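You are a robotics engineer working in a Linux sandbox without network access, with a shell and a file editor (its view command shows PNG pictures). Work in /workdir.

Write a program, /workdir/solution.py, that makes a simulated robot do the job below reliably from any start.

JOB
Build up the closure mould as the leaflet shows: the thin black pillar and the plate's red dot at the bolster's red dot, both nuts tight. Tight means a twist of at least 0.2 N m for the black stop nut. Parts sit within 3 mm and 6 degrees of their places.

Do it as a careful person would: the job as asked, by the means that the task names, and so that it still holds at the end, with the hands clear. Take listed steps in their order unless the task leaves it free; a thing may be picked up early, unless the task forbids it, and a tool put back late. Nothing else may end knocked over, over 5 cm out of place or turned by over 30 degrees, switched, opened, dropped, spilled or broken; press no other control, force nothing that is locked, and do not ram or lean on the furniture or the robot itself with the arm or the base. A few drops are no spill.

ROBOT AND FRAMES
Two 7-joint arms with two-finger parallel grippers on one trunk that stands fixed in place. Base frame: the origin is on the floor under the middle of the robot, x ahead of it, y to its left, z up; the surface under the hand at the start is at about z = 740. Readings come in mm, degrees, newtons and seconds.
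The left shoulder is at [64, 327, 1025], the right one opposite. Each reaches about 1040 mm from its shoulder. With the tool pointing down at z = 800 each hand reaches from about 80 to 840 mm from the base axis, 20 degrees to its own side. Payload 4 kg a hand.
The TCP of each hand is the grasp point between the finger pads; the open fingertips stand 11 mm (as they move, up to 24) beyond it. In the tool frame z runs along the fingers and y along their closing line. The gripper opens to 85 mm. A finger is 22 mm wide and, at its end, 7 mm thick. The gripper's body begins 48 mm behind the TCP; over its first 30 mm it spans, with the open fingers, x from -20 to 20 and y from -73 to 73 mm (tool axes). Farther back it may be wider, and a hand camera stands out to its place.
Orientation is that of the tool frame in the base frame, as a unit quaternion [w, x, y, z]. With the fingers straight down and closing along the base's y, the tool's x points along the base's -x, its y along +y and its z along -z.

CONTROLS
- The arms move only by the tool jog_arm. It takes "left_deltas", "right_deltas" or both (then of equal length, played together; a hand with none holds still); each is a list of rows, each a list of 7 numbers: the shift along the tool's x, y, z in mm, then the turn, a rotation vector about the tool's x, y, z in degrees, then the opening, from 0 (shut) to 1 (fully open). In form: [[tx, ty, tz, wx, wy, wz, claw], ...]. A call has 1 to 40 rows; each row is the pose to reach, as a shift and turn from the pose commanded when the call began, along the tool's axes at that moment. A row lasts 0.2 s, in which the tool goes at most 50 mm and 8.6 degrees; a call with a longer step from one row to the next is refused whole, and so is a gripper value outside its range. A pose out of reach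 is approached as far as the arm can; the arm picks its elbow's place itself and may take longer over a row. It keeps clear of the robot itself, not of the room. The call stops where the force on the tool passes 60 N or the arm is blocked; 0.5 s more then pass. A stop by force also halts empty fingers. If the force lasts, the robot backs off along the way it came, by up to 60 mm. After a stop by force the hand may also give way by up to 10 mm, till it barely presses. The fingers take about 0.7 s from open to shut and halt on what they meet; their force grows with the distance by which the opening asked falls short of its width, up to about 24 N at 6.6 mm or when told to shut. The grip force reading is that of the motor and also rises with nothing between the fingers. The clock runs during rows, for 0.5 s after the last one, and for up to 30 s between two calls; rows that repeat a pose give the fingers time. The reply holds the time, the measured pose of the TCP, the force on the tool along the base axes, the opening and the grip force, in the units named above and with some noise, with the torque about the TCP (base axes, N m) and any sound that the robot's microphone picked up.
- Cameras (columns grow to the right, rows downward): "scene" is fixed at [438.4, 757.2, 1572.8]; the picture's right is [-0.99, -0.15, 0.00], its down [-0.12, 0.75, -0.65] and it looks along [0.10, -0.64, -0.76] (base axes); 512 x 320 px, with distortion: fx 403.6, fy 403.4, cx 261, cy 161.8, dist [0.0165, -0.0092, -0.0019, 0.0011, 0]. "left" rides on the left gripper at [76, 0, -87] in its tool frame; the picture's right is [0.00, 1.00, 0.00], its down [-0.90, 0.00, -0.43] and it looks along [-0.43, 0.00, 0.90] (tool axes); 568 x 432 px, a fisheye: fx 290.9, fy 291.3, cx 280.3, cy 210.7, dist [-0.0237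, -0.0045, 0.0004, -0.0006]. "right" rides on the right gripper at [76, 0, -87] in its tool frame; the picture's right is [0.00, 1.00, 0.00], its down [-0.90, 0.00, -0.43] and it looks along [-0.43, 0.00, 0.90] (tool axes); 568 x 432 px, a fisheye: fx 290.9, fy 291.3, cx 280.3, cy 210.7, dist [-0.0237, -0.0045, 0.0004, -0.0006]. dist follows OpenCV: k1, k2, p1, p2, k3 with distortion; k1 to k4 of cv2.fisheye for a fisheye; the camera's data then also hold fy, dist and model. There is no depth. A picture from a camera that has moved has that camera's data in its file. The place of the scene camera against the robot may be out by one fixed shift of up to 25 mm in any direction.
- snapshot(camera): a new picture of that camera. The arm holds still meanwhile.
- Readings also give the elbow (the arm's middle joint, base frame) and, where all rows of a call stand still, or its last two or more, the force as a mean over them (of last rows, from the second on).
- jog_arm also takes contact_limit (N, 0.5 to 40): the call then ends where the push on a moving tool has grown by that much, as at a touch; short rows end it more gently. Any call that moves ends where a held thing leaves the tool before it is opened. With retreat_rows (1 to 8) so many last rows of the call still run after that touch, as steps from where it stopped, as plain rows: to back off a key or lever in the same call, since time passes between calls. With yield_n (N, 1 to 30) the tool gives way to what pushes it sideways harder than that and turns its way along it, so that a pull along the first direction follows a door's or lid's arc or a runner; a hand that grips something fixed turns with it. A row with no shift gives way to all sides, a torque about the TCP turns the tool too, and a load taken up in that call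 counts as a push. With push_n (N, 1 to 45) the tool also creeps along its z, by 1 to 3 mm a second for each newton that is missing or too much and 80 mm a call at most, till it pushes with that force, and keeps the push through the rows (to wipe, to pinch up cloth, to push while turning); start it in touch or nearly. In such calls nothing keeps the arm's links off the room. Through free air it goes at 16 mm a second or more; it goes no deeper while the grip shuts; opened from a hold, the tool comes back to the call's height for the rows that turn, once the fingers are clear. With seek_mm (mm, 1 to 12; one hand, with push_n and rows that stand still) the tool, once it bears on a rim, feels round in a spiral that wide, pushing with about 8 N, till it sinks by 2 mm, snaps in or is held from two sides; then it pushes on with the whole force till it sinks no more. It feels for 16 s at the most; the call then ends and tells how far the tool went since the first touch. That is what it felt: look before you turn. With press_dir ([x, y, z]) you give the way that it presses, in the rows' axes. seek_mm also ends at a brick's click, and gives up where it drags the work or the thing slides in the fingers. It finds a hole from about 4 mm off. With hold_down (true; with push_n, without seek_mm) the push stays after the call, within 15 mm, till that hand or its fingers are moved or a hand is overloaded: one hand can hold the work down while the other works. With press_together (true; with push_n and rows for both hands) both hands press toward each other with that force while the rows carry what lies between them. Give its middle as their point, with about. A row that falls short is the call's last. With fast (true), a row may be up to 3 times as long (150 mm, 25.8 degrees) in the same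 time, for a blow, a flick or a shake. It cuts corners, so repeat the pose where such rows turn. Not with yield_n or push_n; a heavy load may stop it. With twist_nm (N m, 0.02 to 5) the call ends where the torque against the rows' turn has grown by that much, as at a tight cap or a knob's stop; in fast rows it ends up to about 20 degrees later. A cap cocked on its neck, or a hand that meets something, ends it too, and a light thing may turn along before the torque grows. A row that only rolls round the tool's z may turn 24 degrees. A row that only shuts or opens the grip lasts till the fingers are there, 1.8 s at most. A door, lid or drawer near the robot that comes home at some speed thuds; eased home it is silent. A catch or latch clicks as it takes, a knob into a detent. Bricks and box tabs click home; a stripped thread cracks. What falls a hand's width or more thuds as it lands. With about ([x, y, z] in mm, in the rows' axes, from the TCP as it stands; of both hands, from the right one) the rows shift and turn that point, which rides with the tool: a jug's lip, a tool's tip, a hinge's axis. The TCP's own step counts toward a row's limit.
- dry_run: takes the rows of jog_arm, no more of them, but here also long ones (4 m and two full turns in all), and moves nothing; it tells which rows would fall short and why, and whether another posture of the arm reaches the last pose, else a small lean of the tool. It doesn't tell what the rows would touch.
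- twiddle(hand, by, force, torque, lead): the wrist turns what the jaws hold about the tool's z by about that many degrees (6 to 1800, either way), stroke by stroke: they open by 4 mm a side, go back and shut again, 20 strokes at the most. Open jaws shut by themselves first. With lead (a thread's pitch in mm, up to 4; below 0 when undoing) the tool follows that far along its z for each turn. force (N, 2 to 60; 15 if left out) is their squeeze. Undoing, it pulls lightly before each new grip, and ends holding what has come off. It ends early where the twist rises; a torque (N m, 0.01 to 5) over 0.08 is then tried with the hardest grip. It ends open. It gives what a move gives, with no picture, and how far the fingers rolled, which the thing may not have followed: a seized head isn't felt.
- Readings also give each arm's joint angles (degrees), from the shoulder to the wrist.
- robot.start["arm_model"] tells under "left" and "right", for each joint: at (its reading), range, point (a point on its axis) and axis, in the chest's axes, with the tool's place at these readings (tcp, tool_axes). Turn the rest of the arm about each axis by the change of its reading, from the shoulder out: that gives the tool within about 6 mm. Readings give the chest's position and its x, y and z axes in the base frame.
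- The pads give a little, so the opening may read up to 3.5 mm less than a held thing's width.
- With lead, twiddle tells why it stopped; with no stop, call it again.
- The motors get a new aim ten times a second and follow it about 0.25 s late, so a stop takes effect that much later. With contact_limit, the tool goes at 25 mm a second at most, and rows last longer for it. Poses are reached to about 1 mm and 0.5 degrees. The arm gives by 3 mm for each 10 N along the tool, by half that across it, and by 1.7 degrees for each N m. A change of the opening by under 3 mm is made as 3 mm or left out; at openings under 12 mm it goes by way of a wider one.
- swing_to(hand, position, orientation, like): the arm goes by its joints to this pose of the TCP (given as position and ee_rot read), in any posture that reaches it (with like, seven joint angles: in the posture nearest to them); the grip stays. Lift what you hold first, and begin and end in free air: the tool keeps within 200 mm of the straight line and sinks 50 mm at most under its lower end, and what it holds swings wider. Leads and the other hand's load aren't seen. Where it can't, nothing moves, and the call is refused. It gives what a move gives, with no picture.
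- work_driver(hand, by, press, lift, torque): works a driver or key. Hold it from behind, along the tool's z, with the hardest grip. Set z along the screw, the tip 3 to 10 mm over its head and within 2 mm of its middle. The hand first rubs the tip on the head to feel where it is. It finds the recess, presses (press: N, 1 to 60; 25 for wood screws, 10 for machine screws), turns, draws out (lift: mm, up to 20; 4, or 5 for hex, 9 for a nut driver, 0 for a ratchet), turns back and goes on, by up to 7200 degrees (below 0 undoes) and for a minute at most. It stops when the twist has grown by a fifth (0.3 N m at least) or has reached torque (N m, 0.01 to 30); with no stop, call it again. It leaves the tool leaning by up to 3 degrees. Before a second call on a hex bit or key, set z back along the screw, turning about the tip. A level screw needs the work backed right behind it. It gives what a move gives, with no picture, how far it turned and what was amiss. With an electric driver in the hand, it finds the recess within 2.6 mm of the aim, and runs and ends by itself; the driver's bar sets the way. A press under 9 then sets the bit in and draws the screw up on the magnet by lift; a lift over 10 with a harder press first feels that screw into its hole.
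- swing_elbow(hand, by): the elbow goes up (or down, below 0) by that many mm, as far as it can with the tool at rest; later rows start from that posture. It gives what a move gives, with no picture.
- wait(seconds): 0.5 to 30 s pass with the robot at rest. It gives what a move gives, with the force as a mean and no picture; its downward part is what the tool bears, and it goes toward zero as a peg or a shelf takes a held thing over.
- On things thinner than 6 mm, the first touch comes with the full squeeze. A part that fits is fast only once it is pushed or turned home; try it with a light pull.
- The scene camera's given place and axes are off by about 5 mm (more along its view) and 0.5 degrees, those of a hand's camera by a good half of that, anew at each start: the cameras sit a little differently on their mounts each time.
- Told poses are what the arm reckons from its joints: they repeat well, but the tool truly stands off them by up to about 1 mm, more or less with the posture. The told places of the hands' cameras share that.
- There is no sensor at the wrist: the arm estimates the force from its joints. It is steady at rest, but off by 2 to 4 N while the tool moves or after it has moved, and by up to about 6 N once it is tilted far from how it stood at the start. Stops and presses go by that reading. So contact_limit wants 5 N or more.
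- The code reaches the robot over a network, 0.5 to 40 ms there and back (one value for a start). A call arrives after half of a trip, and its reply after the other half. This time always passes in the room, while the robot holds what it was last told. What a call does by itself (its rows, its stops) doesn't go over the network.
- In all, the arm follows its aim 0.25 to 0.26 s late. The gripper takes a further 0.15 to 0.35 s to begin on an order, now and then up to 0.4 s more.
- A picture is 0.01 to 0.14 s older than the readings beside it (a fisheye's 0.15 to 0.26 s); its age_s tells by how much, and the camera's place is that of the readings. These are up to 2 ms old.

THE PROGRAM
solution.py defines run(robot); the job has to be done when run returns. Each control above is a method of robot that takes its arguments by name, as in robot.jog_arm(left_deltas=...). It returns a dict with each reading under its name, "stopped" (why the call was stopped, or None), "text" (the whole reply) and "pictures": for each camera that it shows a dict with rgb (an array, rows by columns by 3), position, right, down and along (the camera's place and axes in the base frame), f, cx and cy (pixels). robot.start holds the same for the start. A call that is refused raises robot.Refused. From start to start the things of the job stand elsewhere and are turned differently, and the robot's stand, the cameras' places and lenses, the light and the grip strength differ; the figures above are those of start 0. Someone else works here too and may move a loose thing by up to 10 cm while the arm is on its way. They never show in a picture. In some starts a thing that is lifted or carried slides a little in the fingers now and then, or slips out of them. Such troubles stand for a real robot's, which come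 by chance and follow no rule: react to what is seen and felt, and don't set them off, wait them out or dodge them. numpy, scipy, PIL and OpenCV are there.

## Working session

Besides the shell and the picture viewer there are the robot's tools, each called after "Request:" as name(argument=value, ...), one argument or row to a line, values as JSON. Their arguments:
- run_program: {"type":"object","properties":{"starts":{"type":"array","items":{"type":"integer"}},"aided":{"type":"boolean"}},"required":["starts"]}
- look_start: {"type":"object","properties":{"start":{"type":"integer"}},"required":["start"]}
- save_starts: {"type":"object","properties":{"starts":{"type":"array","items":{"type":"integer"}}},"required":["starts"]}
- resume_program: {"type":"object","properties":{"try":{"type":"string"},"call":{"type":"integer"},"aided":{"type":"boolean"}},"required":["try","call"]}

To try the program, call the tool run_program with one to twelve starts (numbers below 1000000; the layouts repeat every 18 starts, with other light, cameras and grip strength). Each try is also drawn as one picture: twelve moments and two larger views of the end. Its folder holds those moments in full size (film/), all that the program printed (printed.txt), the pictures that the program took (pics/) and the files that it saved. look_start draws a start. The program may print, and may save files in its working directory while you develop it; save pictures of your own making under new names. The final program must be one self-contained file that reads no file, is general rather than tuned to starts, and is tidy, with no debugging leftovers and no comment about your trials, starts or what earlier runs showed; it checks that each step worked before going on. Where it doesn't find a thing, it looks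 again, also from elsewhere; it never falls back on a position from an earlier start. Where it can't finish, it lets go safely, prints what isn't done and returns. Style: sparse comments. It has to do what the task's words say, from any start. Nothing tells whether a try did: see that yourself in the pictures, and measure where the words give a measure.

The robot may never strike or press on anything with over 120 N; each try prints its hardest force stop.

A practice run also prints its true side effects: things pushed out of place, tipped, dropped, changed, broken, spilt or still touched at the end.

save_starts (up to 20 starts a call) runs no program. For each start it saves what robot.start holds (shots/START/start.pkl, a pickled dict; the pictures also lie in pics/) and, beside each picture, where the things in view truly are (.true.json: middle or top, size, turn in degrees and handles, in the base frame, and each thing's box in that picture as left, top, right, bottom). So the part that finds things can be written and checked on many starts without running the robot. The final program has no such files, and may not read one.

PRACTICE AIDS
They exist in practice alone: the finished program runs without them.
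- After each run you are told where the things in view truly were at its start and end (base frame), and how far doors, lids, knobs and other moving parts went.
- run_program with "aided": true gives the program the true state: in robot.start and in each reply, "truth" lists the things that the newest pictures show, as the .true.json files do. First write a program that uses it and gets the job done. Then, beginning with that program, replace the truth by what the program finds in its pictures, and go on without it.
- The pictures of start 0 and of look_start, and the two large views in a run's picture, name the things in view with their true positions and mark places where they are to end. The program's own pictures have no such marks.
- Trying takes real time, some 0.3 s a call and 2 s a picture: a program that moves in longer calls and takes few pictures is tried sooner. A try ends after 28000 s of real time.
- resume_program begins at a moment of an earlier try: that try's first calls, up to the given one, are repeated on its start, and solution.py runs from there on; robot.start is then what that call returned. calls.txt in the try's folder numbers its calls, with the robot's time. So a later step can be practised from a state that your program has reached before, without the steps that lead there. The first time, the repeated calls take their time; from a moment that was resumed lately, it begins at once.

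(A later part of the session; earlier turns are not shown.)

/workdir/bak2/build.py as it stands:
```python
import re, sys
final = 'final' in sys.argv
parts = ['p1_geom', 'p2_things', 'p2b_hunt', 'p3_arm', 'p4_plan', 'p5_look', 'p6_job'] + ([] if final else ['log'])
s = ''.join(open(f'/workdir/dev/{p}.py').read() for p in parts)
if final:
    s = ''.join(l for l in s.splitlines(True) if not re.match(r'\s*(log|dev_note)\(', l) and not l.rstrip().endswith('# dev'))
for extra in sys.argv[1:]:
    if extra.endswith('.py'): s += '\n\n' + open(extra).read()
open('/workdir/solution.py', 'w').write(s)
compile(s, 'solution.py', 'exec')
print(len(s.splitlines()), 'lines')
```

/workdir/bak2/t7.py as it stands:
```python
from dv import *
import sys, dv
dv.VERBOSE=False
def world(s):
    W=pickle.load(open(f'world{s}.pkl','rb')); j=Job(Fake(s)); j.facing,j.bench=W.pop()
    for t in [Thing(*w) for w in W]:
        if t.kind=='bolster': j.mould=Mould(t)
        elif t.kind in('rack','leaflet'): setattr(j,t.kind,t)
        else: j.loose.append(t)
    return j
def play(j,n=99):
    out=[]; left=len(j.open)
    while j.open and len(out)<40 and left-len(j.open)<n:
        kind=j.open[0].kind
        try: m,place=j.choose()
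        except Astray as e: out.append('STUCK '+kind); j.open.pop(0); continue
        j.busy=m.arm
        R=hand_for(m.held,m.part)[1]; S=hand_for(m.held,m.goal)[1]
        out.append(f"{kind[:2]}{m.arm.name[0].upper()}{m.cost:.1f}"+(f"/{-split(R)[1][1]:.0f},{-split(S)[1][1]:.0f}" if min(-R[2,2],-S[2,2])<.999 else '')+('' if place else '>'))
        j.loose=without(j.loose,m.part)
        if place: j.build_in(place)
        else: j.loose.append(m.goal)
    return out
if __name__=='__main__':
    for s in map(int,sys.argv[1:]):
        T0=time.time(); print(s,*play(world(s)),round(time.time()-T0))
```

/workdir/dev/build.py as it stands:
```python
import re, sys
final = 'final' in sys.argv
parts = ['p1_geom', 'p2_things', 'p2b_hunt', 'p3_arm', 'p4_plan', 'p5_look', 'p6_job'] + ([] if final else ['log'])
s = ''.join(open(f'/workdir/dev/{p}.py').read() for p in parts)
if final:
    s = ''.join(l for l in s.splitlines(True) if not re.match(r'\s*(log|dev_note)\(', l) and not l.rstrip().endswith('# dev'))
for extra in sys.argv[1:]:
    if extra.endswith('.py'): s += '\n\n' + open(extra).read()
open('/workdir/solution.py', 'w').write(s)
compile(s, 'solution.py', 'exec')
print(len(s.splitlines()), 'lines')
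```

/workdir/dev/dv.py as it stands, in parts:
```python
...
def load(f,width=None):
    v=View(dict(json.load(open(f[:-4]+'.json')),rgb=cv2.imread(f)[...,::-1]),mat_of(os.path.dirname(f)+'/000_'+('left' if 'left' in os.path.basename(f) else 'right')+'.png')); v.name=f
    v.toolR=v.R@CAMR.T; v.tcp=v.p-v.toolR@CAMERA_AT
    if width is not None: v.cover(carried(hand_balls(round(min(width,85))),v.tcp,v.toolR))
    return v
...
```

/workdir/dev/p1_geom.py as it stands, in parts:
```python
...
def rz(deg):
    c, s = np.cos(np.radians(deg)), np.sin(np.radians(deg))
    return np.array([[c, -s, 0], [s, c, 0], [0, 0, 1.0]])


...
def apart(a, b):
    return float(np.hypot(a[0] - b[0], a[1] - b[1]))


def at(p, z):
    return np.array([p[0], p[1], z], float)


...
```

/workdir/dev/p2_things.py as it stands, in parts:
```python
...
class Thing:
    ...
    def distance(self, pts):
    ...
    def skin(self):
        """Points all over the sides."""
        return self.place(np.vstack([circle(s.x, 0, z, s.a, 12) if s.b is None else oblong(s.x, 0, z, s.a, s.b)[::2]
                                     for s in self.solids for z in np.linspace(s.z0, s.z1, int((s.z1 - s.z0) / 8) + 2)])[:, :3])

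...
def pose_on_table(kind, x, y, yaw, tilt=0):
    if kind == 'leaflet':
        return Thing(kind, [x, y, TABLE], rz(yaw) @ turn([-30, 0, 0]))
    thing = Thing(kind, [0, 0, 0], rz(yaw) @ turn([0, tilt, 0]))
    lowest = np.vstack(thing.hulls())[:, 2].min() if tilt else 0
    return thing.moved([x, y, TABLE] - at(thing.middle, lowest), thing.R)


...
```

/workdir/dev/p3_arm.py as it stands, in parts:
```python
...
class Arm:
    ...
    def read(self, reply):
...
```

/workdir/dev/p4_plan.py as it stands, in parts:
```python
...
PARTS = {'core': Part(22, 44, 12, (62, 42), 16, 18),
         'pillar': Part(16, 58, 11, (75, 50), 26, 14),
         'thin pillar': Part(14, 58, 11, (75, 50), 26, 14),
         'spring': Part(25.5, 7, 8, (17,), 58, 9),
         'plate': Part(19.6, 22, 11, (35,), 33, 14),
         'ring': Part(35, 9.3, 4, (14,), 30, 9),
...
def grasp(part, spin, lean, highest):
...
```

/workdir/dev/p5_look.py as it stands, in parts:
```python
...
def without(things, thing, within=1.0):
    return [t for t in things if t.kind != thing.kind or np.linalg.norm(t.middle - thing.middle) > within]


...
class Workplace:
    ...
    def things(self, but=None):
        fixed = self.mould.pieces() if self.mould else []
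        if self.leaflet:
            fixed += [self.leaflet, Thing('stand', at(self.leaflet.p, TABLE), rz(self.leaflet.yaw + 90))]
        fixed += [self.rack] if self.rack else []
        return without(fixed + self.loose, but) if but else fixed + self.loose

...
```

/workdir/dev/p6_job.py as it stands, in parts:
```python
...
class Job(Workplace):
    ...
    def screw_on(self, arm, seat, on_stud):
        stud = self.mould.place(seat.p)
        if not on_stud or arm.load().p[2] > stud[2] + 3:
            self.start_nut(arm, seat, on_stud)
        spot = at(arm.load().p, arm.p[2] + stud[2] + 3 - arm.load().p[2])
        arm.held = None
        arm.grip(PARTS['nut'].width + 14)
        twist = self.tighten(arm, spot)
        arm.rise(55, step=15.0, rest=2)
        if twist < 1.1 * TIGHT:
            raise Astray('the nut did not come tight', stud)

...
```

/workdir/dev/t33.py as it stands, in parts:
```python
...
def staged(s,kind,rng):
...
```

```bash
cd /workdir; head -60 runs/020_start109/log.txt | cut -c1-250; grep -E "BUILT|ASTRAY|FAILED|twiddled" runs/020_start109/log.txt | cut -c1-200
```

```text
[1 689s]   text wait 
[2 690s]   text wait 
[2 690s] BUILT core [-33. -27.  36.]
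[2 690s] BUILT core [-33.  27.  36.]
[2 690s] BUILT core [33. 27. 36.]
[2 690s] BUILT core [ 33. -27.  36.]
[2 690s] BUILT pillar [-76.   46.   26.5]
[2 690s] BUILT pillar [76.  46.  26.5]
[2 690s] BUILT pillar [ 76.  -46.   26.5]
[2 690s] BUILT thin pillar [-76.  -46.   26.5]
[2 690s] BUILT spring [-76. -46.  52.]
[2 690s] BUILT spring [-76.  46.  52.]
[2 690s] BUILT spring [76. 46. 52.]
[2 690s] BUILT spring [ 76. -46.  52.]
[2 690s] BUILT plate [ 0.   0.  76.7]
[2 690s] BUILT ring [-33.  -27.   78.7]
[2 690s] BUILT ring [-33.   27.   78.7]
[2 690s] BUILT ring [33.  27.  78.7]
[2 690s] MOVE push ring left [751.94 -31.25 747.92] [ 19.5  -33.77   0.  ] 11.25
[2 690s]   route [80.    0.    0.81 44.18]
[3 725s]     mv l 27  to [732.   41.4 828.9] err [0.4 0.1 0. ] [0.1 0.1 0.2] F [ 0.8 -0.5 -3.5] w 0.0 q [  5  68 -25  41  -3  65 140] 
[4 728s]     mv l 14 {'contact_limit': 7} to [732.   41.4 768.9] err [0.4 0.  0.4] [0.1 0.1 0.2] F [ 0.8  0.5 -3.1] w 0.0 q [  5  72 -25  43  -2  60 142] 
[5 731s]     mv l 9 {'contact_limit': 12} to [751.5   7.6 768.9] err [-0.1  0.3 -0.4] [ 0.2  0.1 -0.4] F [ 0.3  1.  -3.9] w 0.0 q [ 10  78 -24  29  -2  67 140] 
[6 732s]     mv l 2  to [749.4  11.4 768.5] err [-0.1  0.   0.5] [ 0.1 -0.  -0.2] F [ 0.4  0.6 -4.9] w 0.0 q [  9  77 -24  31  -2  66 140] 
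[7 734s]     mv l 7  to [749.4  11.4 828.6] err [ 0.2 -0.6  1. ] [ 0.1 -0.  -0.1] F [ 0.   2.2 -4.8] w 0.0 q [ 10  73 -25  28  -2  72 138] 
[7 734s] ASTRAY the ring had to be pushed clear
[7 734s]   route [50.    0.    0.92 25.13]
[8 739s]     mv l 26  to [845.1  64.2 954.5] err [-0.3  0.7 -0.2] [ 0.2 -0.2  0.2] F [-4.5  0.8 -0.9] w 85.1 q [ 35  55  28  52 -10  38 -20] 
[9 739s]   route [ 0.    0.    0.99 62.77]
[10 745s]     mv l 25  to [ 306.7  682.1 1080. ] err [-1.   0.6 -1.1] [-0.1 -0.1 -0.1] F [-0.4  0.3 -2.5] w 85.1 q [-19  21  53  82 -16  85  17] 
[10 745s]   route [ 0.   70.    0.91 95.03]
[11 750s]     mv r 22  to [ 624.4 -126.7  959. ] err [ 0.9 -0.4  0.5] [-0.1  0.  -0. ] F [-0.1  1.4  0. ] w 85.1 q [ 58  37  56  91 -34  44   5] 
[12 750s]   route [ 0.    0.    0.33 87.66]
[13 752s]     mv r 9  to [ 815.3 -126.7  959. ] err [ 0.7 -0.5  0.7] [ 0.  -0.2  0. ] F [-3.5  1.7  0.6] w 85.1 q [ 32  59  50  42 -40  66  -2] 
[14 752s]   route [ 0.    0.    0.32 86.37]
[15 755s]     mv r 11  to [654.2  64.2 954.5] err [ 0.8 -0.2  0.8] [ 0.2 -0.1 -0.2] F [-3.1  2.   0.3] w 85.1 q [ 75  54  63  78 -36  38 -18] 
[16 755s]   review
[16 755s]   seat ring [ 33.  -27.   78.7] -0.5:0.26 6.2:0.23 10.2:0.36 21.8:0.22 27.3:0.21 False true err [-54.6   0.7  -0.3]
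[16 755s]   hunt ring 705 0.78+0.89(741,-28,748 t1) 0.74+0.77(740,-28,748 t8) 0.74+0.74(741,-29,748 t10) 0.75+0.68(742,-26,749 t12) 0.69+0.59(742,-32,757 t139) 0.68+0.58(743,-29,755 t144)
[16 755s]   FOUND ring [741.03 -27.74 748.07] 0.0 true err [0.  1.3 0.1]
[16 755s] MOVE ring right [741.03 -27.74 748.07] tilt 0.0 to [612.01 -63.02 818.7 ] 0.0 cost 4.78 final True swing None pick 1.61 [ -0. -12.   0.] put 29.97 [ -0. -12.  -0.]
[16 755s]   route [25.    0.    0.37 45.67]
[17 765s]     mv r 8  to [728.4 -28.1 856.1] err [ 0.2 -0.1  0.5] [-0.1 -0.1 -0. ] F [-1.2  0.3  1.8] w 65.1 q [ 40  65  46  43 -39  71  -9] 
[18 765s]   seen ring [ 0.01  0.06 -0.02] 0.56 true err [0.  1.3 0. ]
[19 766s]     mv r 5  to [737.1 -27.8 826.1] err [ 0.4 -0.   0. ] [-0.1 -0.1 -0. ] F [-1.3  0.6  1.4] w 47.4 q [ 39  68  47  42 -41  70  -9] 
[20 769s]     mv r 12 {'contact_limit': 9} to [737.1 -27.8 772.7] err [ 0.4 -0.6  0.1] [-0.1 -0.1 -0. ] F [-1.3  0.8  1.2] w 47.4 q [ 40  71  45  45 -42  64  -8] 
[21 771s]     mv r 2  to [737.2 -28.  772.7] err [ 0.4 -0.3  0.4] [-0. -0. -0.] F [-1.1  0.7  1.3] w 34.8 q [ 40  71  45  45 -42  64  -8] 
[22 772s]     mv r 6  to [737.3 -28.1 822.8] err [-0.  -0.7 -0. ] [-0.  -0.  -0.1] F [-0.3 -0.1 -2.2] w 34.8 q [ 39  68  45  42 -40  69  -9] 
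[22 772s]   route [120.     0.     0.87  49.06]
[22 772s]   lowered [890 906 922 922 922 922] from 943
[23 776s]     mv r 13  to [609.  -64.7 905.8] err [ 0.4 -0.3  0.7] [-0.   0.3 -0. ] F [-1.3  1.   2.4] w 34.8 q [ 48  44  42  79 -36  58  30] 
[24 776s]   in hand ring [ 0.5 -0.6  0. ] [0. 0.] 0.7 * [ 0.3 -0.7  0.3] [-0. -0.] 0.66  [ 0.6 -0.7 -0.2] [0.3 0. ] 0.7   true err [-0.5 -0.   0.5]
[24 776s]   mould [0.65 0.33 0.13] -0.01 0.6
[25 778s]     mv r 3  to [610.4 -64.7 886.9] err [-0.6 -0.2  0.2] [0.3 0.  0. ] F [ 0.8 -1.6  0.4] w 34.8 q [ 47  45  40  80 -37  55  31] 
[26 781s]     mv r 15 {'contact_limit': 9} to [610.4 -64.7 845.9] err [ 0.4 -0.2  6.3] [0.3 0.  0. ] F [-1.5  1.5  0.4] w 34.8 q [ 46  47  38  82 -38  51  32] stopped in row 15 (right hand): the force on the tool changed by as much as was asked; the 
[26 781s]   short by straight 0.34
[27 782s]     mv r 2  to [610.8 -64.9 852.2] err [ 0.   0.  -0.1] [0. 0. 0.] F [-1.   1.6  0.2] w 43.7 q [ 46  47  38  82 -38  51  32] 
[28 785s]     mv r 8  to [610.8 -64.9 927.2] err [-0.3 -0.1 -0.1] [-0. -0. -0.] F [-1.3  2.2  1.5] w 43.7 q [ 47  42  40  77 -33  60  28] 
[29 785s]   seat ring [ 33.  -27.   78.7] -0.0:0.77 1.4:0.79 2.5:0.80 12.6:0.24 26.5:0.06 True true err [-1.3  0.1 -0.1]
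[29 785s] BUILT ring [ 33.  -27.   78.7]
[2 690s] BUILT core [-33. -27.  36.]
[2 690s] BUILT core [-33.  27.  36.]
[2 690s] BUILT core [33. 27. 36.]
[2 690s] BUILT core [ 33. -27.  36.]
[2 690s] BUILT pillar [-76.   46.   26.5]
[2 690s] BUILT pillar [76.  46.  26.5]
[2 690s] BUILT pillar [ 76.  -46.   26.5]
[2 690s] BUILT thin pillar [-76.  -46.   26.5]
[2 690s] BUILT spring [-76. -46.  52.]
[2 690s] BUILT spring [-76.  46.  52.]
[2 690s] BUILT spring [76. 46. 52.]
[2 690s] BUILT spring [ 76. -46.  52.]
[2 690s] BUILT plate [ 0.   0.  76.7]
[2 690s] BUILT ring [-33.  -27.   78.7]
[2 690s] BUILT ring [-33.   27.   78.7]
[2 690s] BUILT ring [33.  27.  78.7]
[7 734s] ASTRAY the ring had to be pushed clear
[29 785s] BUILT ring [ 33.  -27.   78.7]
[73 954s]   twiddled [639.9  49.8 870.4] 41.4 None [ 18.7  56.  -19.8  51.7  17.8  74.5 101.3]
[75 1024s]   twiddled [640.6  49.7 870.9] 42.2 None [ 17.9  57.3 -22.5  49.5  19.8  77.  100.4]
[77 1073s]   twiddled [640.1  50.4 873.5] 42.5 the twist at the wrist rose to the torque asked for [ 18.8  55.8 -18.4  51.3  15.9  74.8  76.9]
[87 1091s] BUILT nut [-80.    0.   86.7]
[119 1227s]   twiddled [ 640.2 -109.4  872.3] 41.4 None [ 31.5  51.9  25.   60.3 -20.5  71.7 -97.8]
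[122 1297s]   twiddled [ 640.2 -109.4  871.8] 41.4 None [ 29.8  51.3  21.   60.5 -17.5  70.8 -99.7]
[124 1369s]   twiddled [ 640.  -109.9  871.8] 42.2 the twist at the wrist rose to the torque asked for [ 19.5  51.1  -2.5  59.1   1.9  70.1 -10.3]
[126 1371s] BUILT nut [80.   0.  86.7]
```

```bash
cd /workdir/dev; export OMP_NUM_THREADS=1 OPENBLAS_NUM_THREADS=1; cat > t58.py <<'E'
import t33
from t33 import *
def case(i):
    rng=np.random.default_rng(1000+i); s=(i*7%18)
    kind=['ring','spring','nut','ring','core','nut'][(i//18)%6]
    j=staged(s,kind,rng)
    part=sorted([t for t in j.loose if t.kind==kind],key=lambda t:apart(t.p,j.mould.p))[0]
    j.loose=without(j.loose,part); th=j.things()
    gap=lambda t:min(o.distance(t.skin()).min() for o in th)
    for _ in range(2000):
        c=j.mould.p+rz(j.facing)@[rng.uniform(40,190),rng.uniform(-170,170),0]
        t=pose_on_table(kind,*c[:2],rng.uniform(0,360),90 if kind=='nut' else 0)
        if 8<gap(t) and j.mould.distance(at(t.middle,760))<70: break
    for o in j.loose:
        if o.kind==kind: o.kind=o.kind+' '
    j.loose.append(t); j.weighed=list(j.loose)
    return j,t,gap(t)
t33.case=case
if __name__=='__main__':
    import multiprocessing as mp
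    sel=range(int(sys.argv[1]),int(sys.argv[2])) if sys.argv[1]!='-' else list(map(int,sys.argv[2:]))
    n=0; lens=[]
    with mp.Pool(2) as p:
        for ok,l,out in p.imap(one,sel):
            n+=ok; lens.append(len(out))
            if not ok or len(out)>3 or 'push' in l or sys.argv[1]=='-': print(l,flush=True)
    print(n,'of',len(sel),np.bincount(lens))
E
time python t58.py 0 108
```

```text
8 w2 ring t0 (792,-89) far771 gap19 STUCK 37s
15 w15 ring t0 (822,69) far805 gap48 push39/90:8.0 stand3.1 in2.9 41s
19 w7 spring t0 (788,8) far795 gap21 STUCK 27s
44 w2 nut t90 (797,-37) far793 gap20 STUCK 15s
51 w15 nut t90 (816,-46) far807 gap41 push52/90:8.8 lay1.6 stand3.5 in0.3 23s
55 w7 ring t0 (797,-4) far806 gap26 STUCK 40s
69 w15 ring t0 (785,93) far763 gap12 push52/90:6.8 push52/90:11.3 stand4.8 in2.9 69s
103 w1 nut t90 (729,-72) far717 gap11 STUCK 17s
105 w15 nut t90 (810,13) far814 gap32 STUCK 17s
102 of 108 [ 0 73  2 31  2]
real	3m53.961s
user	7m23.972s
sys	0m3.054s
```

```bash
cd /workdir; grep -n -E "MOVE nut|twiddled|text twiddle|ASTRAY|BUILT nut|seat nut|FOUND|pull|stroke" runs/019_start113/log.txt | cut -c1-330 | tail -40; for s in runs/019_*; do echo $s $(grep -E "twiddled" $s/log.txt | grep -v None | sed -E 's/.*\] [0-9.]+ (.*) \[.*/\1/' | cut -c1-110 | tr '\n' '|'); done
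```

```text
416:[277 608s] ASTRAY the fingers did not close on the ring
429:[286 635s]   FOUND ring [ 470.27 -273.01  747.9 ] 0.0 true err [-0.7  1.  -0.1]
451:[300 663s] MOVE nut right [488.98 232.45 753.74] tilt 90.0 to [542. 193. 740.] 0.0 cost 4.18 final False swing None pick 134.65 [  0. -36.   0.] put 165.37 [-0. 54.  0.]
468:[312 687s] MOVE nut left [541.98 192.93 756.85] tilt 0.0 to [539.23  99.08 826.68] 0.0 cost 0.0 final True swing None pick -14.63 [0. 0. 0.] put -29.63 [ 0.  0. -0.]
491:[326 720s]   stroke [ 1.5 -0.4 -0.5] [-0.9  3.4  5.1] None
493:[327 722s]   pull 0.0 [ 2.6  1.4 -8.1]
498:[332 794s]   text twiddle fingers rolled: 900.0 | strokes: 6
499:[332 794s]   twiddled [541.   99.2 882.8] 41.6 None [  8.7  43.  -31.2  81.   24.4  62.9  91.3]
501:[334 863s]   text twiddle fingers rolled: 900.0 | strokes: 6
502:[334 863s]   twiddled [540.7  98.6 882.6] 41.6 None [  7.6  43.7 -32.3  79.9  23.6  64.   92.6]
504:[336 872s]   text twiddle fingers rolled: 0.0 | strokes: 0 | stopped: the grip shut on nothing
505:[336 872s]   twiddled [541.9 100.  885.2] 0.0 the grip shut on nothing [ 33.5  39.   14.1  81.9 -10.2  60.5 -61.9]
507:[338 875s]   text twiddle fingers rolled: 0.0 | strokes: 0 | stopped: the jaws are shut, and hold nothing
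508:[338 875s]   twiddled [542.7  99.2 885.1] 0.0 the jaws are shut, and hold nothing [ 33.6  39.1  14.1  81.7 -10.2  60.6 -62. ]
510:[340 879s]   text twiddle fingers rolled: 0.0 | strokes: 0 | stopped: the jaws are shut, and hold nothing
511:[340 879s]   twiddled [542.3 100.5 885.1] 0.0 the jaws are shut, and hold nothing [ 33.5  38.8  14.1  82.2 -10.2  60.2 -61.8]
513:[341 881s] ASTRAY the nut did not come tight
523:[349 896s]   seat nut [-80.    0.   86.7] 0.8:0.66 0.9:0.64 True true err 
528:[349 896s] MOVE nut left [539.73  99.22 844.22] tilt 0.17 to [539.23  99.08 826.68] 0.0 cost 0.0 final True swing None pick -29.35 [ 0.17  0.01 -0.  ] put -29.63 [ 0. -0. -0.]
537:[357 993s]   text twiddle fingers rolled: 447.0 | strokes: 9 | stopped: the twist at the wrist rose to the torque asked for
538:[357 993s]   twiddled [540.4  98.9 874.5] 41.9 the twist at the wrist rose to the torque asked for [ 14.   41.3 -20.6  82.2  16.   59.4  34.3]
540:[359 995s]   seat nut [-80.    0.   86.7] -0.9:0.89 -0.1:0.89 True true err 
541:[359 995s] BUILT nut [-80.    0.   86.7]
542:[359 995s] MOVE nut left [438.76 358.73 753.84] tilt 90.0 to [587. 208. 740.] 0.0 cost 3.77 final False swing None pick 84.65 [-0. 45.  0.] put -89.63 [ -0. -45.  -0.]
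559:[371 1024s] MOVE nut left [586.5  207.89 756.85] tilt 0.0 to [540.26 -60.92 826.68] 0.0 cost 0.0 final True swing None pick -14.63 [0. 0. 0.] put -44.63 [ 0.  0. -0.]
576:[382 1046s]   stroke [ 1.8 -0.8 -0.6] [0.9 0.9 4.4] None
578:[383 1048s]   pull 0.1 [ 3.7 -1.8 -6.7]
584:[389 1123s]   text twiddle fingers rolled: 900.0 | strokes: 6
585:[389 1123s]   twiddled [539.3 -61.8 871.8] 41.6 None [ 27.   54.4 -29.6  58.5  24.7  73.2  96.3]
587:[391 1192s]   text twiddle fingers rolled: 900.0 | strokes: 6
588:[391 1192s]   twiddled [540.1 -61.3 870.9] 41.6 None [ 27.6  54.1 -28.3  58.7  24.1  72.7  96.2]
590:[393 1276s]   text twiddle fingers rolled: 445.0 | strokes: 10 | stopped: the twist at the wrist rose to the torque asked for
591:[393 1276s]   twiddled [540.3 -61.9 874.5] 41.9 the twist at the wrist rose to the torque asked for [35.3 51.5 -9.5 58.3  8.4 71.3 20.4]
593:[395 1278s]   seat nut [80.   0.  86.7] -0.7:0.81 0.2:0.70 True true err 
594:[395 1278s] BUILT nut [80.   0.  86.7]
runs/019_start108 the twist at the wrist rose to the torque asked for|the twist at the wrist rose to the torque asked for|
runs/019_start109
runs/019_start110 it turns too hard, or the strokes slip, at about 0.28 N m|the twist at the wrist rose to the torque asked for|
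runs/019_start111 the twist at the wrist rose to the torque asked for|it turns too hard, or the strokes slip, at about 0.31 N m|
runs/019_start112 it turns too hard, or the strokes slip, at about 0.29 N m|it turns too hard, or the strokes slip, at about 0.30 N m|
runs/019_start113 the grip shut on nothing|the jaws are shut, and hold nothing|the jaws are shut, and hold nothing|the twist at the wrist rose to the torque asked for|the twist at the wrist rose to the torque asked for|
runs/019_start114 the twist at the wrist rose to the torque asked for|the twist at the wrist rose to the torque asked for|
runs/019_start115 the twist at the wrist rose to the torque asked for|the twist at the wrist rose to the torque asked for|
runs/019_start116 the twist at the wrist rose to the torque asked for|the twist at the wrist rose to the torque asked for|
runs/019_start117 the twist at the wrist rose to the torque asked for|it turns too hard, or the strokes slip, at about 0.32 N m|
runs/019_start118 the twist at the wrist rose to the torque asked for|the twist at the wrist rose to the torque asked for|
runs/019_start119 the twist at the wrist rose to the torque asked for|the twist at the wrist rose to the torque asked for|
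```

```bash
cd /workdir; sed -n 468,540p runs/019_start113/log.txt | cut -c1-290; sed -n 559,592p runs/019_start113/log.txt | cut -c1-290
```

```text
[312 687s] MOVE nut left [541.98 192.93 756.85] tilt 0.0 to [539.23  99.08 826.68] 0.0 cost 0.0 final True swing None pick -14.63 [0. 0. 0.] put -29.63 [ 0.  0. -0.]
[312 687s]   route [50.    0.    0.8  29.24]
[313 695s]     mv r 36  to [ 306.5 -682.2 1080. ] err [ 3.6 -0.6  0.9] [0.  0.  0.1] F [ 1.4  0.3 -1.7] w 36.0 q [-24  19  44  81 -13  85  13] 
[313 695s]   route [ 0.    0.    0.86 36.27]
[314 700s]     mv l 19  to [542.  192.9 848.7] err [-0.3 -0.7  0.2] [-0.1  0.2 -0.1] F [-0.2  1.6 -1. ] w 58.1 q [17 38  2 92 -2 51  0] 
[315 700s]   seen nut [-0.37 -1.2  -0.05] 0.79 true err 
[316 702s]     mv l 5  to [541.6 191.7 818.7] err [-0.8 -0.2 -0.5] [-0.1  0.2 -0.1] F [1.1 0.  0. ] w 47.9 q [17 40  2 93 -2 47  0] 
[317 704s]     mv l 8 {'contact_limit': 9} to [541.6 191.7 783.7] err [-0.5 -0.3 -0.3] [-0.1  0.2 -0.1] F [-0.1  0.8  0. ] w 47.9 q [17 44  2 94 -2 42  0] 
[318 706s]     mv l 2  to [541.5 191.6 783.6] err [ 0.   0.1 -0. ] [ 0.1 -0.2  0.1] F [-0.4  0.9  0.5] w 28.1 q [17 44  2 95 -2 42  0] 
[319 707s]     mv l 6  to [541.5 191.6 833.6] err [-0.2  0.1  1. ] [ 0.2 -0.3  0. ] F [-0.4  1.  -2.2] w 28.1 q [17 39  2 93 -1 48  0] 
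[319 707s]   route [50.    0.    0.   22.11]
[319 707s]   lowered [837 877 899 903 903] from 885
[320 710s]     mv l 10  to [539.1  99.1 903.3] err [ 0.1  0.2 -0.1] [-0.2  0.1  0. ] F [ 1.1  1.6 -2.6] w 28.1 q [24 37 -2 81  2 62  3] 
[321 710s]   in hand nut [0.5 0.3 0.2] [-0.  0.] 0.23  [-0.   0.3 -9.8] [-0.  0.] 0.46  [  0.6   0.4 -10.8] [ 0.1 -0. ] 0.76 * SLID true err 
[321 710s]   route [25.    0.    0.   37.91]
[321 710s]   lowered [919 919] from 928
[322 711s]     mv l 5  to [539.9  99.1 914.1] err [0.4 0.1 0.1] [-0.2 -0.   0. ] F [-0.5  0.4 -1.1] w 28.1 q [24 36 -2 80  1 64  3] 
[323 711s]   in hand nut [ 0.3  0.2 -0.2] [-0.  0.] 0.88 * [ 0.3  0.2 -0.4] [-0.1  0. ] 0.87  [ 0.7  0.2 -0.7] [ 0.3 -0. ] 0.79   true err 
[323 711s]   mould [-0.21 -0.32 -0.2 ] 0.2 0.62
[324 713s]     mv l 3  to [539.8  98.9 895.1] err [ 0.1 -0.2 -0.5] [-0.1 -0.  -0.2] F [-1.1  1.6 -0.1] w 28.1 q [24 38 -2 82  2 61  3] 
[325 715s]     mv l 13 {'contact_limit': 6} to [538.6  98.8 871.1] err [ 1.   0.8 16.7] [-0.3 -0.  -0.2] F [ 1.2  1.2 -0.1] w 28.1 q [24 38 -2 82  2 59  3] stopped in row 8 (left hand): the force on the tool changed by as much as was asked; the commanded pose now lies on the row's line, as
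[325 715s]   short by 17.67
[326 720s]     mv l 17 {'push_n': 5, 'twist_nm': 0.5} to [539.6  99.6 887.8] err [ 1.5 -0.4 -0.5] [ 0.2 -0.4  0.4] F [-0.9  3.4  5.1] w 28.1 q [  5  44 -37  81  28  64 118] 
[326 720s]   stroke [ 1.5 -0.4 -0.5] [-0.9  3.4  5.1] None
[327 722s]     mv l 8  to [541.1  99.2 894.8] err [ 0.1  0.1 -7.5] [-0.2  0.3  0.1] F [ 2.6  1.4 -8.1] w 28.1 q [  5  44 -37  81  28  64 118] 
[327 722s]   pull 0.0 [ 2.6  1.4 -8.1]
[328 723s]     mv l 2  to [541.2  99.3 882.8] err [ 0.  -0.1  4.5] [ 0.  -0.1  0. ] F [ 0.9  2.6 -1.2] w 28.1 q [  5  44 -37  81  28  64 118] 
[329 724s]     mv l 2  to [541.2  99.2 887.3] err [-1.8 -1.  -1.3] [-0.   0.1 -0.6] F [ 0.6  1.1 -0.5] w 41.9 q [  5  44 -38  81  28  64 118] 
[330 730s]     mv l 29  to [542.3  99.8 884.3] err [-1.1 -0.  -1.2] [ 0.1  0.1 -0.2] F [-0.6  1.7 -0.4] w 41.9 q [ 34  39  16  82 -11  60 -61] 
[331 731s]     mv l 2  to [542.3  99.8 884.3] err [-0.9 -0.   0.3] [ 0.1  0.1 -0.3] F [ 0.5  2.  -1.4] w 41.9 q [ 34  39  16  82 -11  61 -61] 
[332 794s]   text twiddle fingers rolled: 900.0 | strokes: 6
[332 794s]   twiddled [541.   99.2 882.8] 41.6 None [  8.7  43.  -31.2  81.   24.4  62.9  91.3]
[333 800s]     mv l 26  to [542.3  99.8 884.3] err [ 0.   0.4 -0.6] [ 0.   0.3 -0.1] F [-0.7  1.1 -1.9] w 41.6 q [ 34  39  14  82 -10  61 -62] 
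[334 863s]   text twiddle fingers rolled: 900.0 | strokes: 6
[334 863s]   twiddled [540.7  98.6 882.6] 41.6 None [  7.6  43.7 -32.3  79.9  23.6  64.   92.6]
[335 869s]     mv l 26  to [542.3  99.8 884.3] err [-0.4  0.1 -0.8] [ 0.1  0.1 -0.1] F [ 0.   1.6 -1.7] w 41.6 q [ 34  39  14  82 -10  60 -62] 
[336 872s]   text twiddle fingers rolled: 0.0 | strokes: 0 | stopped: the grip shut on nothing
[336 872s]   twiddled [541.9 100.  885.2] 0.0 the grip shut on nothing [ 33.5  39.   14.1  81.9 -10.2  60.5 -61.9]
[337 873s]     mv l 2  to [542.3  99.8 884.3] err [ 0.1 -0.5 -0. ] [0.1 0.1 0. ] F [-1.3  1.  -1.7] w 41.2 q [ 34  39  14  82 -10  60 -62] 
[338 875s]   text twiddle fingers rolled: 0.0 | strokes: 0 | stopped: the jaws are shut, and hold nothing
[338 875s]   twiddled [542.7  99.2 885.1] 0.0 the jaws are shut, and hold nothing [ 33.6  39.1  14.1  81.7 -10.2  60.6 -62. ]
[339 877s]     mv l 2  to [542.3  99.8 884.3] err [-0.2  0.3  0.3] [-0.1 -0.  -0.1] F [-0.5  1.  -0.3] w 41.9 q [ 34  39  14  82 -10  60 -62] 
[340 879s]   text twiddle fingers rolled: 0.0 | strokes: 0 | stopped: the jaws are shut, and hold nothing
[340 879s]   twiddled [542.3 100.5 885.1] 0.0 the jaws are shut, and hold nothing [ 33.5  38.8  14.1  82.2 -10.2  60.2 -61.8]
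[341 881s]     mv l 6  to [542.3 100.5 940.1] err [-0.6 -0.2  0.3] [0.  0.  0.1] F [ 0.1  1.2 -2.6] w 41.9 q [ 34  35  15  78  -9  68 -63] 
[341 881s] ASTRAY the nut did not come tight
[341 881s]   route [ 0.    0.    0.   80.16]
[342 884s]     mv l 10  to [598.2  99.1 983. ] err [-0.6 -0.2 -0.4] [ 0.2 -0.1 -0.2] F [-1.   0.6 -1.8] w 85.1 q [ 25  41   4  59  -3  81 -21] 
[343 884s]   route [  0.     0.     0.   112.25]
[344 887s]     mv l 15  to [526.   38.9 983. ] err [ 0.2 -0.3  0. ] [-0.3 -0.4  0.1] F [ 0.5  2.  -1.1] w 85.1 q [ 24  36 -15  68   9  76  42] 
[345 887s]   route [  0.     0.     0.   113.49]
[346 893s]     mv l 26  to [526.  159.2 983. ] err [-0.9  0.1  0.4] [-0.  -0.2 -0.1] F [ 0.3  0.2 -0.8] w 85.1 q [ 34  29  22  82 -11  72 -90] 
[347 893s]   route [  0.     0.     0.51 120.54]
[348 896s]     mv l 12  to [402.5  97.6 954.5] err [ 0.3 -0.7  0.8] [-0.3  0.1 -0.1] F [-0.1  2.5 -0.3] w 85.1 q [  81   26   26  109   34   58 -118] 
[349 896s]   review
[349 896s]   seat nut [-80.    0.   86.7] 0.8:0.66 0.9:0.64 True true err 
[349 896s]   slot 0.0 0.04
[349 896s]   slot 0.0 0.09
[349 896s]   slot 0.0 0.12
[349 896s]   slot 0.0 0.09
[349 896s] MOVE nut left [539.73  99.22 844.22] tilt 0.17 to [539.23  99.08 826.68] 0.0 cost 0.0 final True swing None pick -29.35 [ 0.17  0.01 -0.  ] put -29.63 [ 0. -0. -0.]
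[349 896s]   route [ 0.    0.    0.5  70.57]
[350 903s]     mv l 15  to [539.7  99.1 936.1] err [-0.3  1.  -0. ] [-0.1 -0.1  0.2] F [-0.1  1.4 -0.9] w 58.1 q [ 14  37 -20  78  13  68  -6] 
[351 903s]   seen nut [ 0.29 -0.13 -0.08] 0.64 true err 
[352 904s]     mv l 5  to [540.   99.1 906.1] err [-0.2  0.1 -0.5] [ 0.1 -0.1  0.2] F [-0.3  1.2  0.6] w 47.9 q [ 15  39 -19  80  14  63  -7] 
[353 906s]     mv l 8 {'contact_limit': 9} to [540.   99.1 871. ] err [-0.   0.6 -0.2] [ 0.1 -0.1  0.2] F [-0.5  2.2 -0.2] w 47.9 q [ 15  41 -18  83  14  58  -8] 
[354 908s]     mv l 2  to [540.   99.3 871. ] err [-0.1  0.1  0.1] [ 0.1 -0.1  0.1] F [-0.8  1.6 -0.6] w 28.1 q [ 15  41 -18  83  14  58  -8] 
[355 909s]     mv l 2  to [540.   99.3 871. ] err [-0.1  0.1  0.1] [ 0.  -0.1  0.1] F [-0.3  2.3 -0.6] w 41.9 q [ 15  41 -18  83  14  58  -8] 
[356 912s]     mv l 11  to [540.2  99.3 873.5] err [ 0.4 -0.2 -0.2] [-0.3  0.   0.2] F [-1.1  0.9 -0.7] w 41.9 q [ 26  39   1  83  -1  58 -69] 
[357 993s]   text twiddle fingers rolled: 447.0 | strokes: 9 | stopped: the twist at the wrist rose to the torque asked for
[357 993s]   twiddled [540.4  98.9 874.5] 41.9 the twist at the wrist rose to the torque asked for [ 14.   41.3 -20.6  82.2  16.   59.4  34.3]
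[358 995s]     mv l 6  to [540.4  98.9 929.5] err [ 0.4 -0.3 -0.3] [ 0.  0. -0.] F [-0.9  1.8 -1.4] w 41.9 q [ 14  38 -22  78  14  67  36] 
[359 995s]   seat nut [-80.    0.   86.7] -0.9:0.89 -0.1:0.89 True true err 
[371 1024s] MOVE nut left [586.5  207.89 756.85] tilt 0.0 to [540.26 -60.92 826.68] 0.0 cost 0.0 final True swing None pick -14.63 [0. 0. 0.] put -44.63 [ 0.  0. -0.]
[371 1024s]   route [ 0.    0.    0.61 49.83]
[372 1028s]     mv l 16  to [586.5 207.9 848.7] err [ 1.   0.1 -0.3] [0.2 0.3 0.3] F [-0.8  1.4 -2.1] w 58.1 q [ 8 43 -8 82  7 56 -4] 
[373 1028s]   seen nut [-0.3  -0.5  -0.07] 0.79 true err 
[374 1029s]     mv l 4  to [586.2 207.4 818.7] err [ 0.7 -0.2 -0.2] [0.2 0.4 0.3] F [-1.4  0.8 -0.3] w 47.9 q [ 8 45 -8 83  7 52 -4] 
[375 1032s]     mv l 8 {'contact_limit': 9} to [586.2 207.4 783.7] err [ 0.3 -0.1 -0.6] [ 0.1 -0.  -0.2] F [-1.8  0.5 -0.3] w 47.9 q [ 9 48 -8 85  8 47 -4] 
[376 1033s]     mv l 2  to [586.3 207.4 783.5] err [0.  0.  0.6] [ 0.1 -0.  -0.1] F [-1.9  1.1 -0.9] w 28.1 q [ 9 48 -8 85  8 47 -4] 
[377 1035s]     mv l 6  to [586.3 207.4 833.7] err [-0.2 -0.2  0.4] [ 0.1 -0.  -0.1] F [-1.1  1.2 -3.3] w 28.1 q [ 8 44 -8 83  7 54 -4] 
[377 1035s]   route [120.     0.     0.    49.25]
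[377 1035s]   lowered [837 877 917 933 933 933 933 933 933 925 917] from 954
[378 1039s]     mv l 17  to [540.3 -61.  903.8] err [0.1 0.5 0.4] [-0.2  0.   0.2] F [-0.8  0.1 -2. ] w 28.1 q [ 33  50 -15  57  12  74  -1] 
[379 1039s]   in hand nut [ 0.3  0.8 -0. ] [ 0. -0.] 0.69 * [ 0.2  0.8 -0.1] [-0.  0.] 0.67  [ 0.9  0.8 -0.8] [ 1. -0.] 0.8   true err 
[379 1039s]   mould [-1.49  0.14  0.39] 0.26 0.67
[380 1040s]     mv l 3  to [539.9 -60.5 885.3] err [-0.   0.7  0.2] [-0.3  0.  -0.1] F [-0.5  0.3 -1. ] w 28.1 q [ 33  51 -14  59  12  71  -1] 
[381 1042s]     mv l 8 {'contact_limit': 6} to [539.2 -60.9 872.2] err [0.1 0.8 5.1] [-0.1 -0.  -0.1] F [-0.7  0.8 -0.1] w 28.1 q [ 33  51 -14  60  12  70  -1] stopped in row 6 (left hand): the force on the tool changed by as much as was asked; the commanded pose now lies on the row's line
[381 1042s]   short by 6.07
[382 1046s]     mv l 17 {'push_n': 5, 'twist_nm': 0.5} to [539.3 -60.1 877.3] err [ 1.8 -0.8 -0.6] [ 0.  -0.4  0.1] F [0.9 0.9 4.4] w 28.1 q [ 22  57 -42  59  36  76 121] 
[382 1046s]   stroke [ 1.8 -0.8 -0.6] [0.9 0.9 4.4] None
[383 1048s]     mv l 8  to [541.1 -60.9 884.2] err [ 0.   0.  -7.4] [-0.  0. -0.] F [ 3.7 -1.8 -6.7] w 28.1 q [ 22  57 -42  59  36  76 121] 
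[383 1048s]   pull 0.1 [ 3.7 -1.8 -6.7]
[384 1049s]     mv l 2  to [541.1 -60.9 872.3] err [0.  0.  4.4] [-0.  0. -0.] F [ 2.5 -0.5 -1. ] w 28.1 q [ 22  57 -42  59  36  76 122] 
[385 1051s]     mv l 2  to [541.1 -60.9 876.7] err [-1.6  0.3 -0.5] [0.3 0.2 0.1] F [ 0.2 -0.2 -0.4] w 41.6 q [ 23  57 -42  59  36  76 122] 
[386 1057s]     mv l 30  to [541.8 -60.1 873.9] err [-1.3  0.2 -0.1] [0.1 0.  0.1] F [ 0.   0.8 -1.6] w 41.6 q [ 41  50   5  60  -4  70 -68] 
[387 1058s]     mv l 2  to [541.8 -60.1 873.9] err [-1.3 -0.  -0.5] [ 0.1  0.  -0.1] F [ 0.1  0.8 -1.8] w 41.6 q [ 41  50   5  60  -4  70 -68] 
[388 1059s]     mv l 2  to [541.8 -60.1 873.9] err [-0.2  0.4 -0.6] [0.1 0.  0.1] F [-0.1  0.9 -1.8] w 41.6 q [ 41  50   5  60  -4  70 -68] 
[389 1123s]   text twiddle fingers rolled: 900.0 | strokes: 6
[389 1123s]   twiddled [539.3 -61.8 871.8] 41.6 None [ 27.   54.4 -29.6  58.5  24.7  73.2  96.3]
[390 1128s]     mv l 26  to [541.8 -60.1 873.9] err [-0.7  0.2 -0.7] [ 0.  -0.1  0.1] F [-0.1  0.6 -1.6] w 41.6 q [ 44  50  11  60  -9  70 -65] 
[391 1192s]   text twiddle fingers rolled: 900.0 | strokes: 6
[391 1192s]   twiddled [540.1 -61.3 870.9] 41.6 None [ 27.6  54.1 -28.3  58.7  24.1  72.7  96.2]
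[392 1197s]     mv l 26  to [541.8 -60.1 873.9] err [-0.2  0.1  0. ] [-0.1  0.3  0.3] F [-0.3  1.  -1.6] w 41.6 q [ 44  51  12  60 -10  71 -64] 
[393 1276s]   text twiddle fingers rolled: 445.0 | strokes: 10 | stopped: the twist at the wrist rose to the torque asked for
[393 1276s]   twiddled [540.3 -61.9 874.5] 41.9 the twist at the wrist rose to the torque asked for [35.3 51.5 -9.5 58.3  8.4 71.3 20.4]
[394 1278s]     mv l 6  to [540.3 -61.9 929.5] err [0.2 0.2 0. ] [-0. -0. -0.] F [-0.9  0.6 -1.2] w 41.9 q [ 35  49 -10  53   8  79  21] 
```

```bash
cd /workdir/dev; python - <<'E'
s=open('p6_job.py').read()
s=s.replace("        spot = at(arm.load().p, arm.p[2] + stud[2] + 3 - arm.load().p[2])\n","        spot, _ = grasp(Thing('nut', at(arm.load().p, stud[2] + 3)), 0, 0, *PARTS['nut'].highest)\n")
open('p6_job.py','w').write(s)
E
python - <<'E'
from dv import *
print(grasp(Thing('nut', [540,99,826.68+3]), 0, 0, *PARTS['nut'].highest))
E
export OMP_NUM_THREADS=1 OPENBLAS_NUM_THREADS=1; time python t54.py; for s in ../runs/019_*; do grep -h -E "ASTRAY|DROPPED|FOUND|searched|off the route|swing refused|SLID" $s/log.txt | grep -v "no way" | cut -c1-140 | sed "s/^/${s: -3} /" | head -12; done
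```

```text
(array([540.  ,  99.  , 873.42]), array([[ 1.,  0.,  0.],
       [ 0., -1.,  0.],
       [ 0.,  0., -1.]]))
0 4913 nuL1.3:50>(x166) nuL3.6:64>(x220) nuL0.0:86 nuL3.6:105>(x160) nuL0.3:302 24s
1 5815 riR0.7:155>(x175 OVER) nuL0.1:84>(x147) nuR3.3:62>(x145) nuL0.0:94 nuL3.7:323>(x70) nuR0.0:243 26s
2 5527 spR6.5:311>(x160) nuR3.8:32>(x70) nuL0.8:126 nuL0.2:159>(x122) nuL3.6:176>(x70) nuR0.2:177 24s
3 5409 nuR4.4:97>(x160) nuR0.0:96 nuR3.6:184>(x160) nuR0.0:253 18s
4 5048 nuL4.0:124>(x190) nuL0.0:124 nuL3.8:197>(x205) nuL0.0:254 25s
5 4610 nuR4.2:55>(x160) nuL0.0:88 nuL4.0:145>(x175) nuL0.0:304 28s
6 4993 nuL4.0:128>(x160) nuL0.0:104 nuL4.5:221>(x310) nuL0.0:274 22s
7 5714 nuL0.3:48>(x130) nuL3.4:142>(x205) nuL0.3:89 nuL0.2:152>(x130) nuR3.4:262>(x70) nuR0.6:159 22s
8 5458 nuL4.1:44>(x70) nuL0.0:122 nuL0.3:19>(x102) nuR3.4:255>(x70) nuR0.0:169 22s
9 6650 plL5.1:918>(x325) riL2.2:137>(x160) riL2.1:227>(x130) nuL0.6:47>(x129) nuL4.2:67>(x205) nuL0.0:109 nuL4.3:213>(x205) nuL0.0:269 24s
10 5273 nuL0.1:61>(x147) nuR3.4:0>(x130) nuL0.0:142 nuL4.0:174>(x130) nuL0.0:295 25s
11 5187 nuR0.2:43>(x78) nuR3.5:75>(x145) nuR0.0:121 nuR3.3:123>(x130) nuR0.0:250 27s
12 5090 nuL0.2:46>(x53) nuL3.9:109>(x175) nuL0.0:85 nuL0.2:48>(x167) nuL3.8:0>(x175) nuL0.0:529 26s
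13 5724 nuR3.6:53>(x70) nuR0.0:138 nuL3.9:187>(x145) nuR0.0:275 21s
14 5424 nuR3.8:69>(x175) nuL0.0:132 nuL4.0:172>(x175) nuL0.0:307 23s
15 5235 nuL3.7:41>(x70) nuL0.3:121 nuR3.1:275>(x70) nuR0.7:155 20s
16 5044 nuR3.7:17>(x70) nuL0.0:122 nuL4.2:85>(x160) nuR0.0:250 22s
17 5509 riR2.7:184>(x265) nuL3.8:26>(x70) nuR0.2:121 nuL0.3:26>(x117) nuR3.3:124>(x70) nuR0.0:215 25s
96620.3249832635
109 [44 138s] ASTRAY the fingers did not close on the ring
109 [52 147s]   FOUND ring [735.7   -2.46 748.  ] 0.0 true err [-0.3  0.5  0. ]
109 [209 462s] DROPPED spring [ 684.26 -247.86  806.08]
109 [210 464s] ASTRAY the spring slipped out of the fingers
109 [218 479s]   FOUND spring [ 683.64 -277.28  762.19] 1.22 true err [-0.4 -0.3  1.2]
109 [318 688s]   FOUND ring [735.44  -2.67 747.92] 0.0 true err [-0.6  0.3 -0.1]
109 [336 743s]   FOUND ring [734.96  -3.39 762.42] 167.03 true err [-1.  -0.4 14.4]
109 [345 773s]   FOUND ring [737.41  -2.86 760.56] 170.34 true err [ 1.4  0.1 12.6]
109 [423 962s] ASTRAY no ring is at hand
109 [432 983s]   FOUND ring [735.47  -2.84 748.19] 0.0 true err [-0.5  0.2  0.2]
109 [441 1014s]   FOUND ring [735.47  -2.73 748.13] 0.0 true err [-0.5  0.3  0.1]
109 [450 1047s]   FOUND ring [740.14  -2.82 759.97] 137.91 true err [ 4.1  0.2 12. ]
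110 [175 372s]   in hand spring [ 0.  -0.3 -0. ] [-0. -0.] 0.2  [ 0.1 -0.2 -7.4] [-0.1 -0. ] 0.56 * [ 0.2 -0.3 -7.2] [-3.7 -0. ] 0.69  SLID true
110 [229 479s] DROPPED plate [ 753.47 -309.3   811.07]
110 [230 481s] ASTRAY the plate slipped out of the fingers
111 [59 145s]   searched core [-0.43  0.54 -0.1 ] 0.81 0.34
111 [187 382s] ASTRAY the fingers did not close on the spring
111 [195 396s]   FOUND spring [ 435.84 -408.26  751.69] 0.0 true err [-0.2 -0.3 -0.3]
113 [85 234s]   in hand core [-0.1 -0.5 -0.1] [0.  1.2] 0.34  [ 0.1 -0.3 -4.1] [0.1 1.2] 0.48 * [ 2.  -0.3 -5.5] [-0.8  2.1] 0.62  SLID true err
113 [277 608s] ASTRAY the fingers did not close on the ring
113 [286 635s]   FOUND ring [ 470.27 -273.01  747.9 ] 0.0 true err [-0.7  1.  -0.1]
113 [321 710s]   in hand nut [0.5 0.3 0.2] [-0.  0.] 0.23  [-0.   0.3 -9.8] [-0.  0.] 0.46  [  0.6   0.4 -10.8] [ 0.1 -0. ] 0.76 * SLID true err
113 [341 881s] ASTRAY the nut did not come tight
116 [288 611s] ASTRAY the fingers did not close on the ring
116 [296 625s]   FOUND ring [ 459.54 -294.16  747.94] 0.0 true err [ 0.5  0.8 -0.1]
117 [241 502s] DROPPED ring [674.4  255.77 831.78]
117 [242 504s] ASTRAY the ring slipped out of the fingers
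117 [250 516s]   FOUND ring [683.3  194.93 748.12] 0.0 true err [ 0.3 -0.1  0.1]
117 [290 601s]   searched ring [ 38.29 -70.8   -0.22] 1.0 0.53
117 [299 628s]   searched ring [  7.25 -13.43  -0.  ] 1.0 0.53
real	3m37.590s
user	6m49.285s
sys	0m0.733s
```

```bash
cd /workdir/dev; python build.py final; cd ..; grep -n -i -E "dev|log\(|truth|open\(|pickle|note" solution.py | head -20; python - <<'E'
import ast,re
s=open('/workdir/solution.py').read(); t=ast.parse(s)
names=[n.id for n in ast.walk(t) if isinstance(n,ast.Name) and isinstance(n.ctx,ast.Load)]+[n.attr for n in ast.walk(t) if isinstance(n,ast.Attribute) and isinstance(n.ctx,ast.Load)]
for n in ast.walk(t):
    if isinstance(n,(ast.FunctionDef,ast.ClassDef)) and n.name not in names and not n.name.startswith('__'): print('unused def',n.name)
    if isinstance(n,(ast.Import,ast.ImportFrom)):
        for a in n.names:
            if (a.asname or a.name) not in names: print('unused import',a.name)
    if isinstance(n,ast.FunctionDef):
        st={x.id for x in ast.walk(n) if isinstance(x,ast.Name) and isinstance(x.ctx,ast.Store)}|{a.arg for a in n.args.args}
        ld={x.id for x in ast.walk(n) if isinstance(x,ast.Name) and isinstance(x.ctx,ast.Load)}
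        if st-ld-{'_','self'}: print('unused local',n.name,st-ld-{'_','self'})
for n in t.body:
    if isinstance(n,ast.Assign):
        for x in ast.walk(n):
            if isinstance(x,ast.Name) and isinstance(x.ctx,ast.Store) and x.id not in names: print('unused const',x.id)
at={n.attr for n in ast.walk(t) if isinstance(n,ast.Attribute) and isinstance(n.ctx,ast.Store)}
print('unused attrs',[a for a in at if a not in names]); print(max(map(len,s.splitlines())))
E
```

```text
1862 lines
112:        log = np.log(cv2.GaussianBlur(self.rgb, (0, 0), 0.8) + 8)
621:    r, g, b = np.moveaxis(np.log(cv2.GaussianBlur(rgb, (0, 0), 0.9) + 20), -1, 0)
658:            self.shades.append(np.dstack([np.log(cv2.GaussianBlur(view.rgb, (0, 0), 1.0) + 20), colour]))
unused local find_bench {'count'}
unused def run
unused const _
unused attrs ['force']
130
```

```bash
cd /workdir/dev; grep -n "count" p*.py | head; grep -n "\.force" p*.py log.py
```

```text
p1_geom.py:194:    labels, count = ndimage.label(ndimage.binary_opening(mat, iterations=3))
p1_geom.py:195:    sizes = np.bincount(labels.ravel())[1:]
p2_things.py:231:def search(views, look, area, facing=0.0, known=(), count=1, least=0.5):
p2_things.py:265:    while len(found) < count and best.max() > least:
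p2b_hunt.py:72:def distinct(pool, count):
p2b_hunt.py:75:    while len(pool) and len(kept) < count:
p3_arm.py:139:                # Rows count from the commanded pose, of which the reading is only a rough sign.
p5_look.py:9:def nearest(views, thing, count=3):
p5_look.py:11:    return sorted(showing or views, key=lambda v: apart(v.p, thing.middle))[:count]
p5_look.py:183:    def find(self, views, look, count=1, least=0.5):
p3_arm.py:71:        self.force = np.array(reply[self.name + '_ft_force'], float)
p6_job.py:329:        log('  stroke', arm.p - p, arm.force, arm.stopped)
p6_job.py:331:        log('  pull', arm.p[2] - low, arm.force)
log.py:31:    log('    mv', arm.name[0], n, options or '', 'to', np.round(p, 1), 'err', np.round(arm.p - p, 1), np.round(turn_of(arm.R @ R.T), 1), 'F', np.round(arm.force, 1),
```

```bash
cd /workdir/dev; sed -i "s/    labels, count = ndimage.label/    labels, _ = ndimage.label/" p1_geom.py; sed -i "s/^\(        self.force = np.array.*\)$/\1  # dev/" p3_arm.py; python build.py final; mkdir -p ../bak5; cp p*.py ../bak5/; cp ../solution.py ../bak5/final.py
```

```text
1861 lines
```

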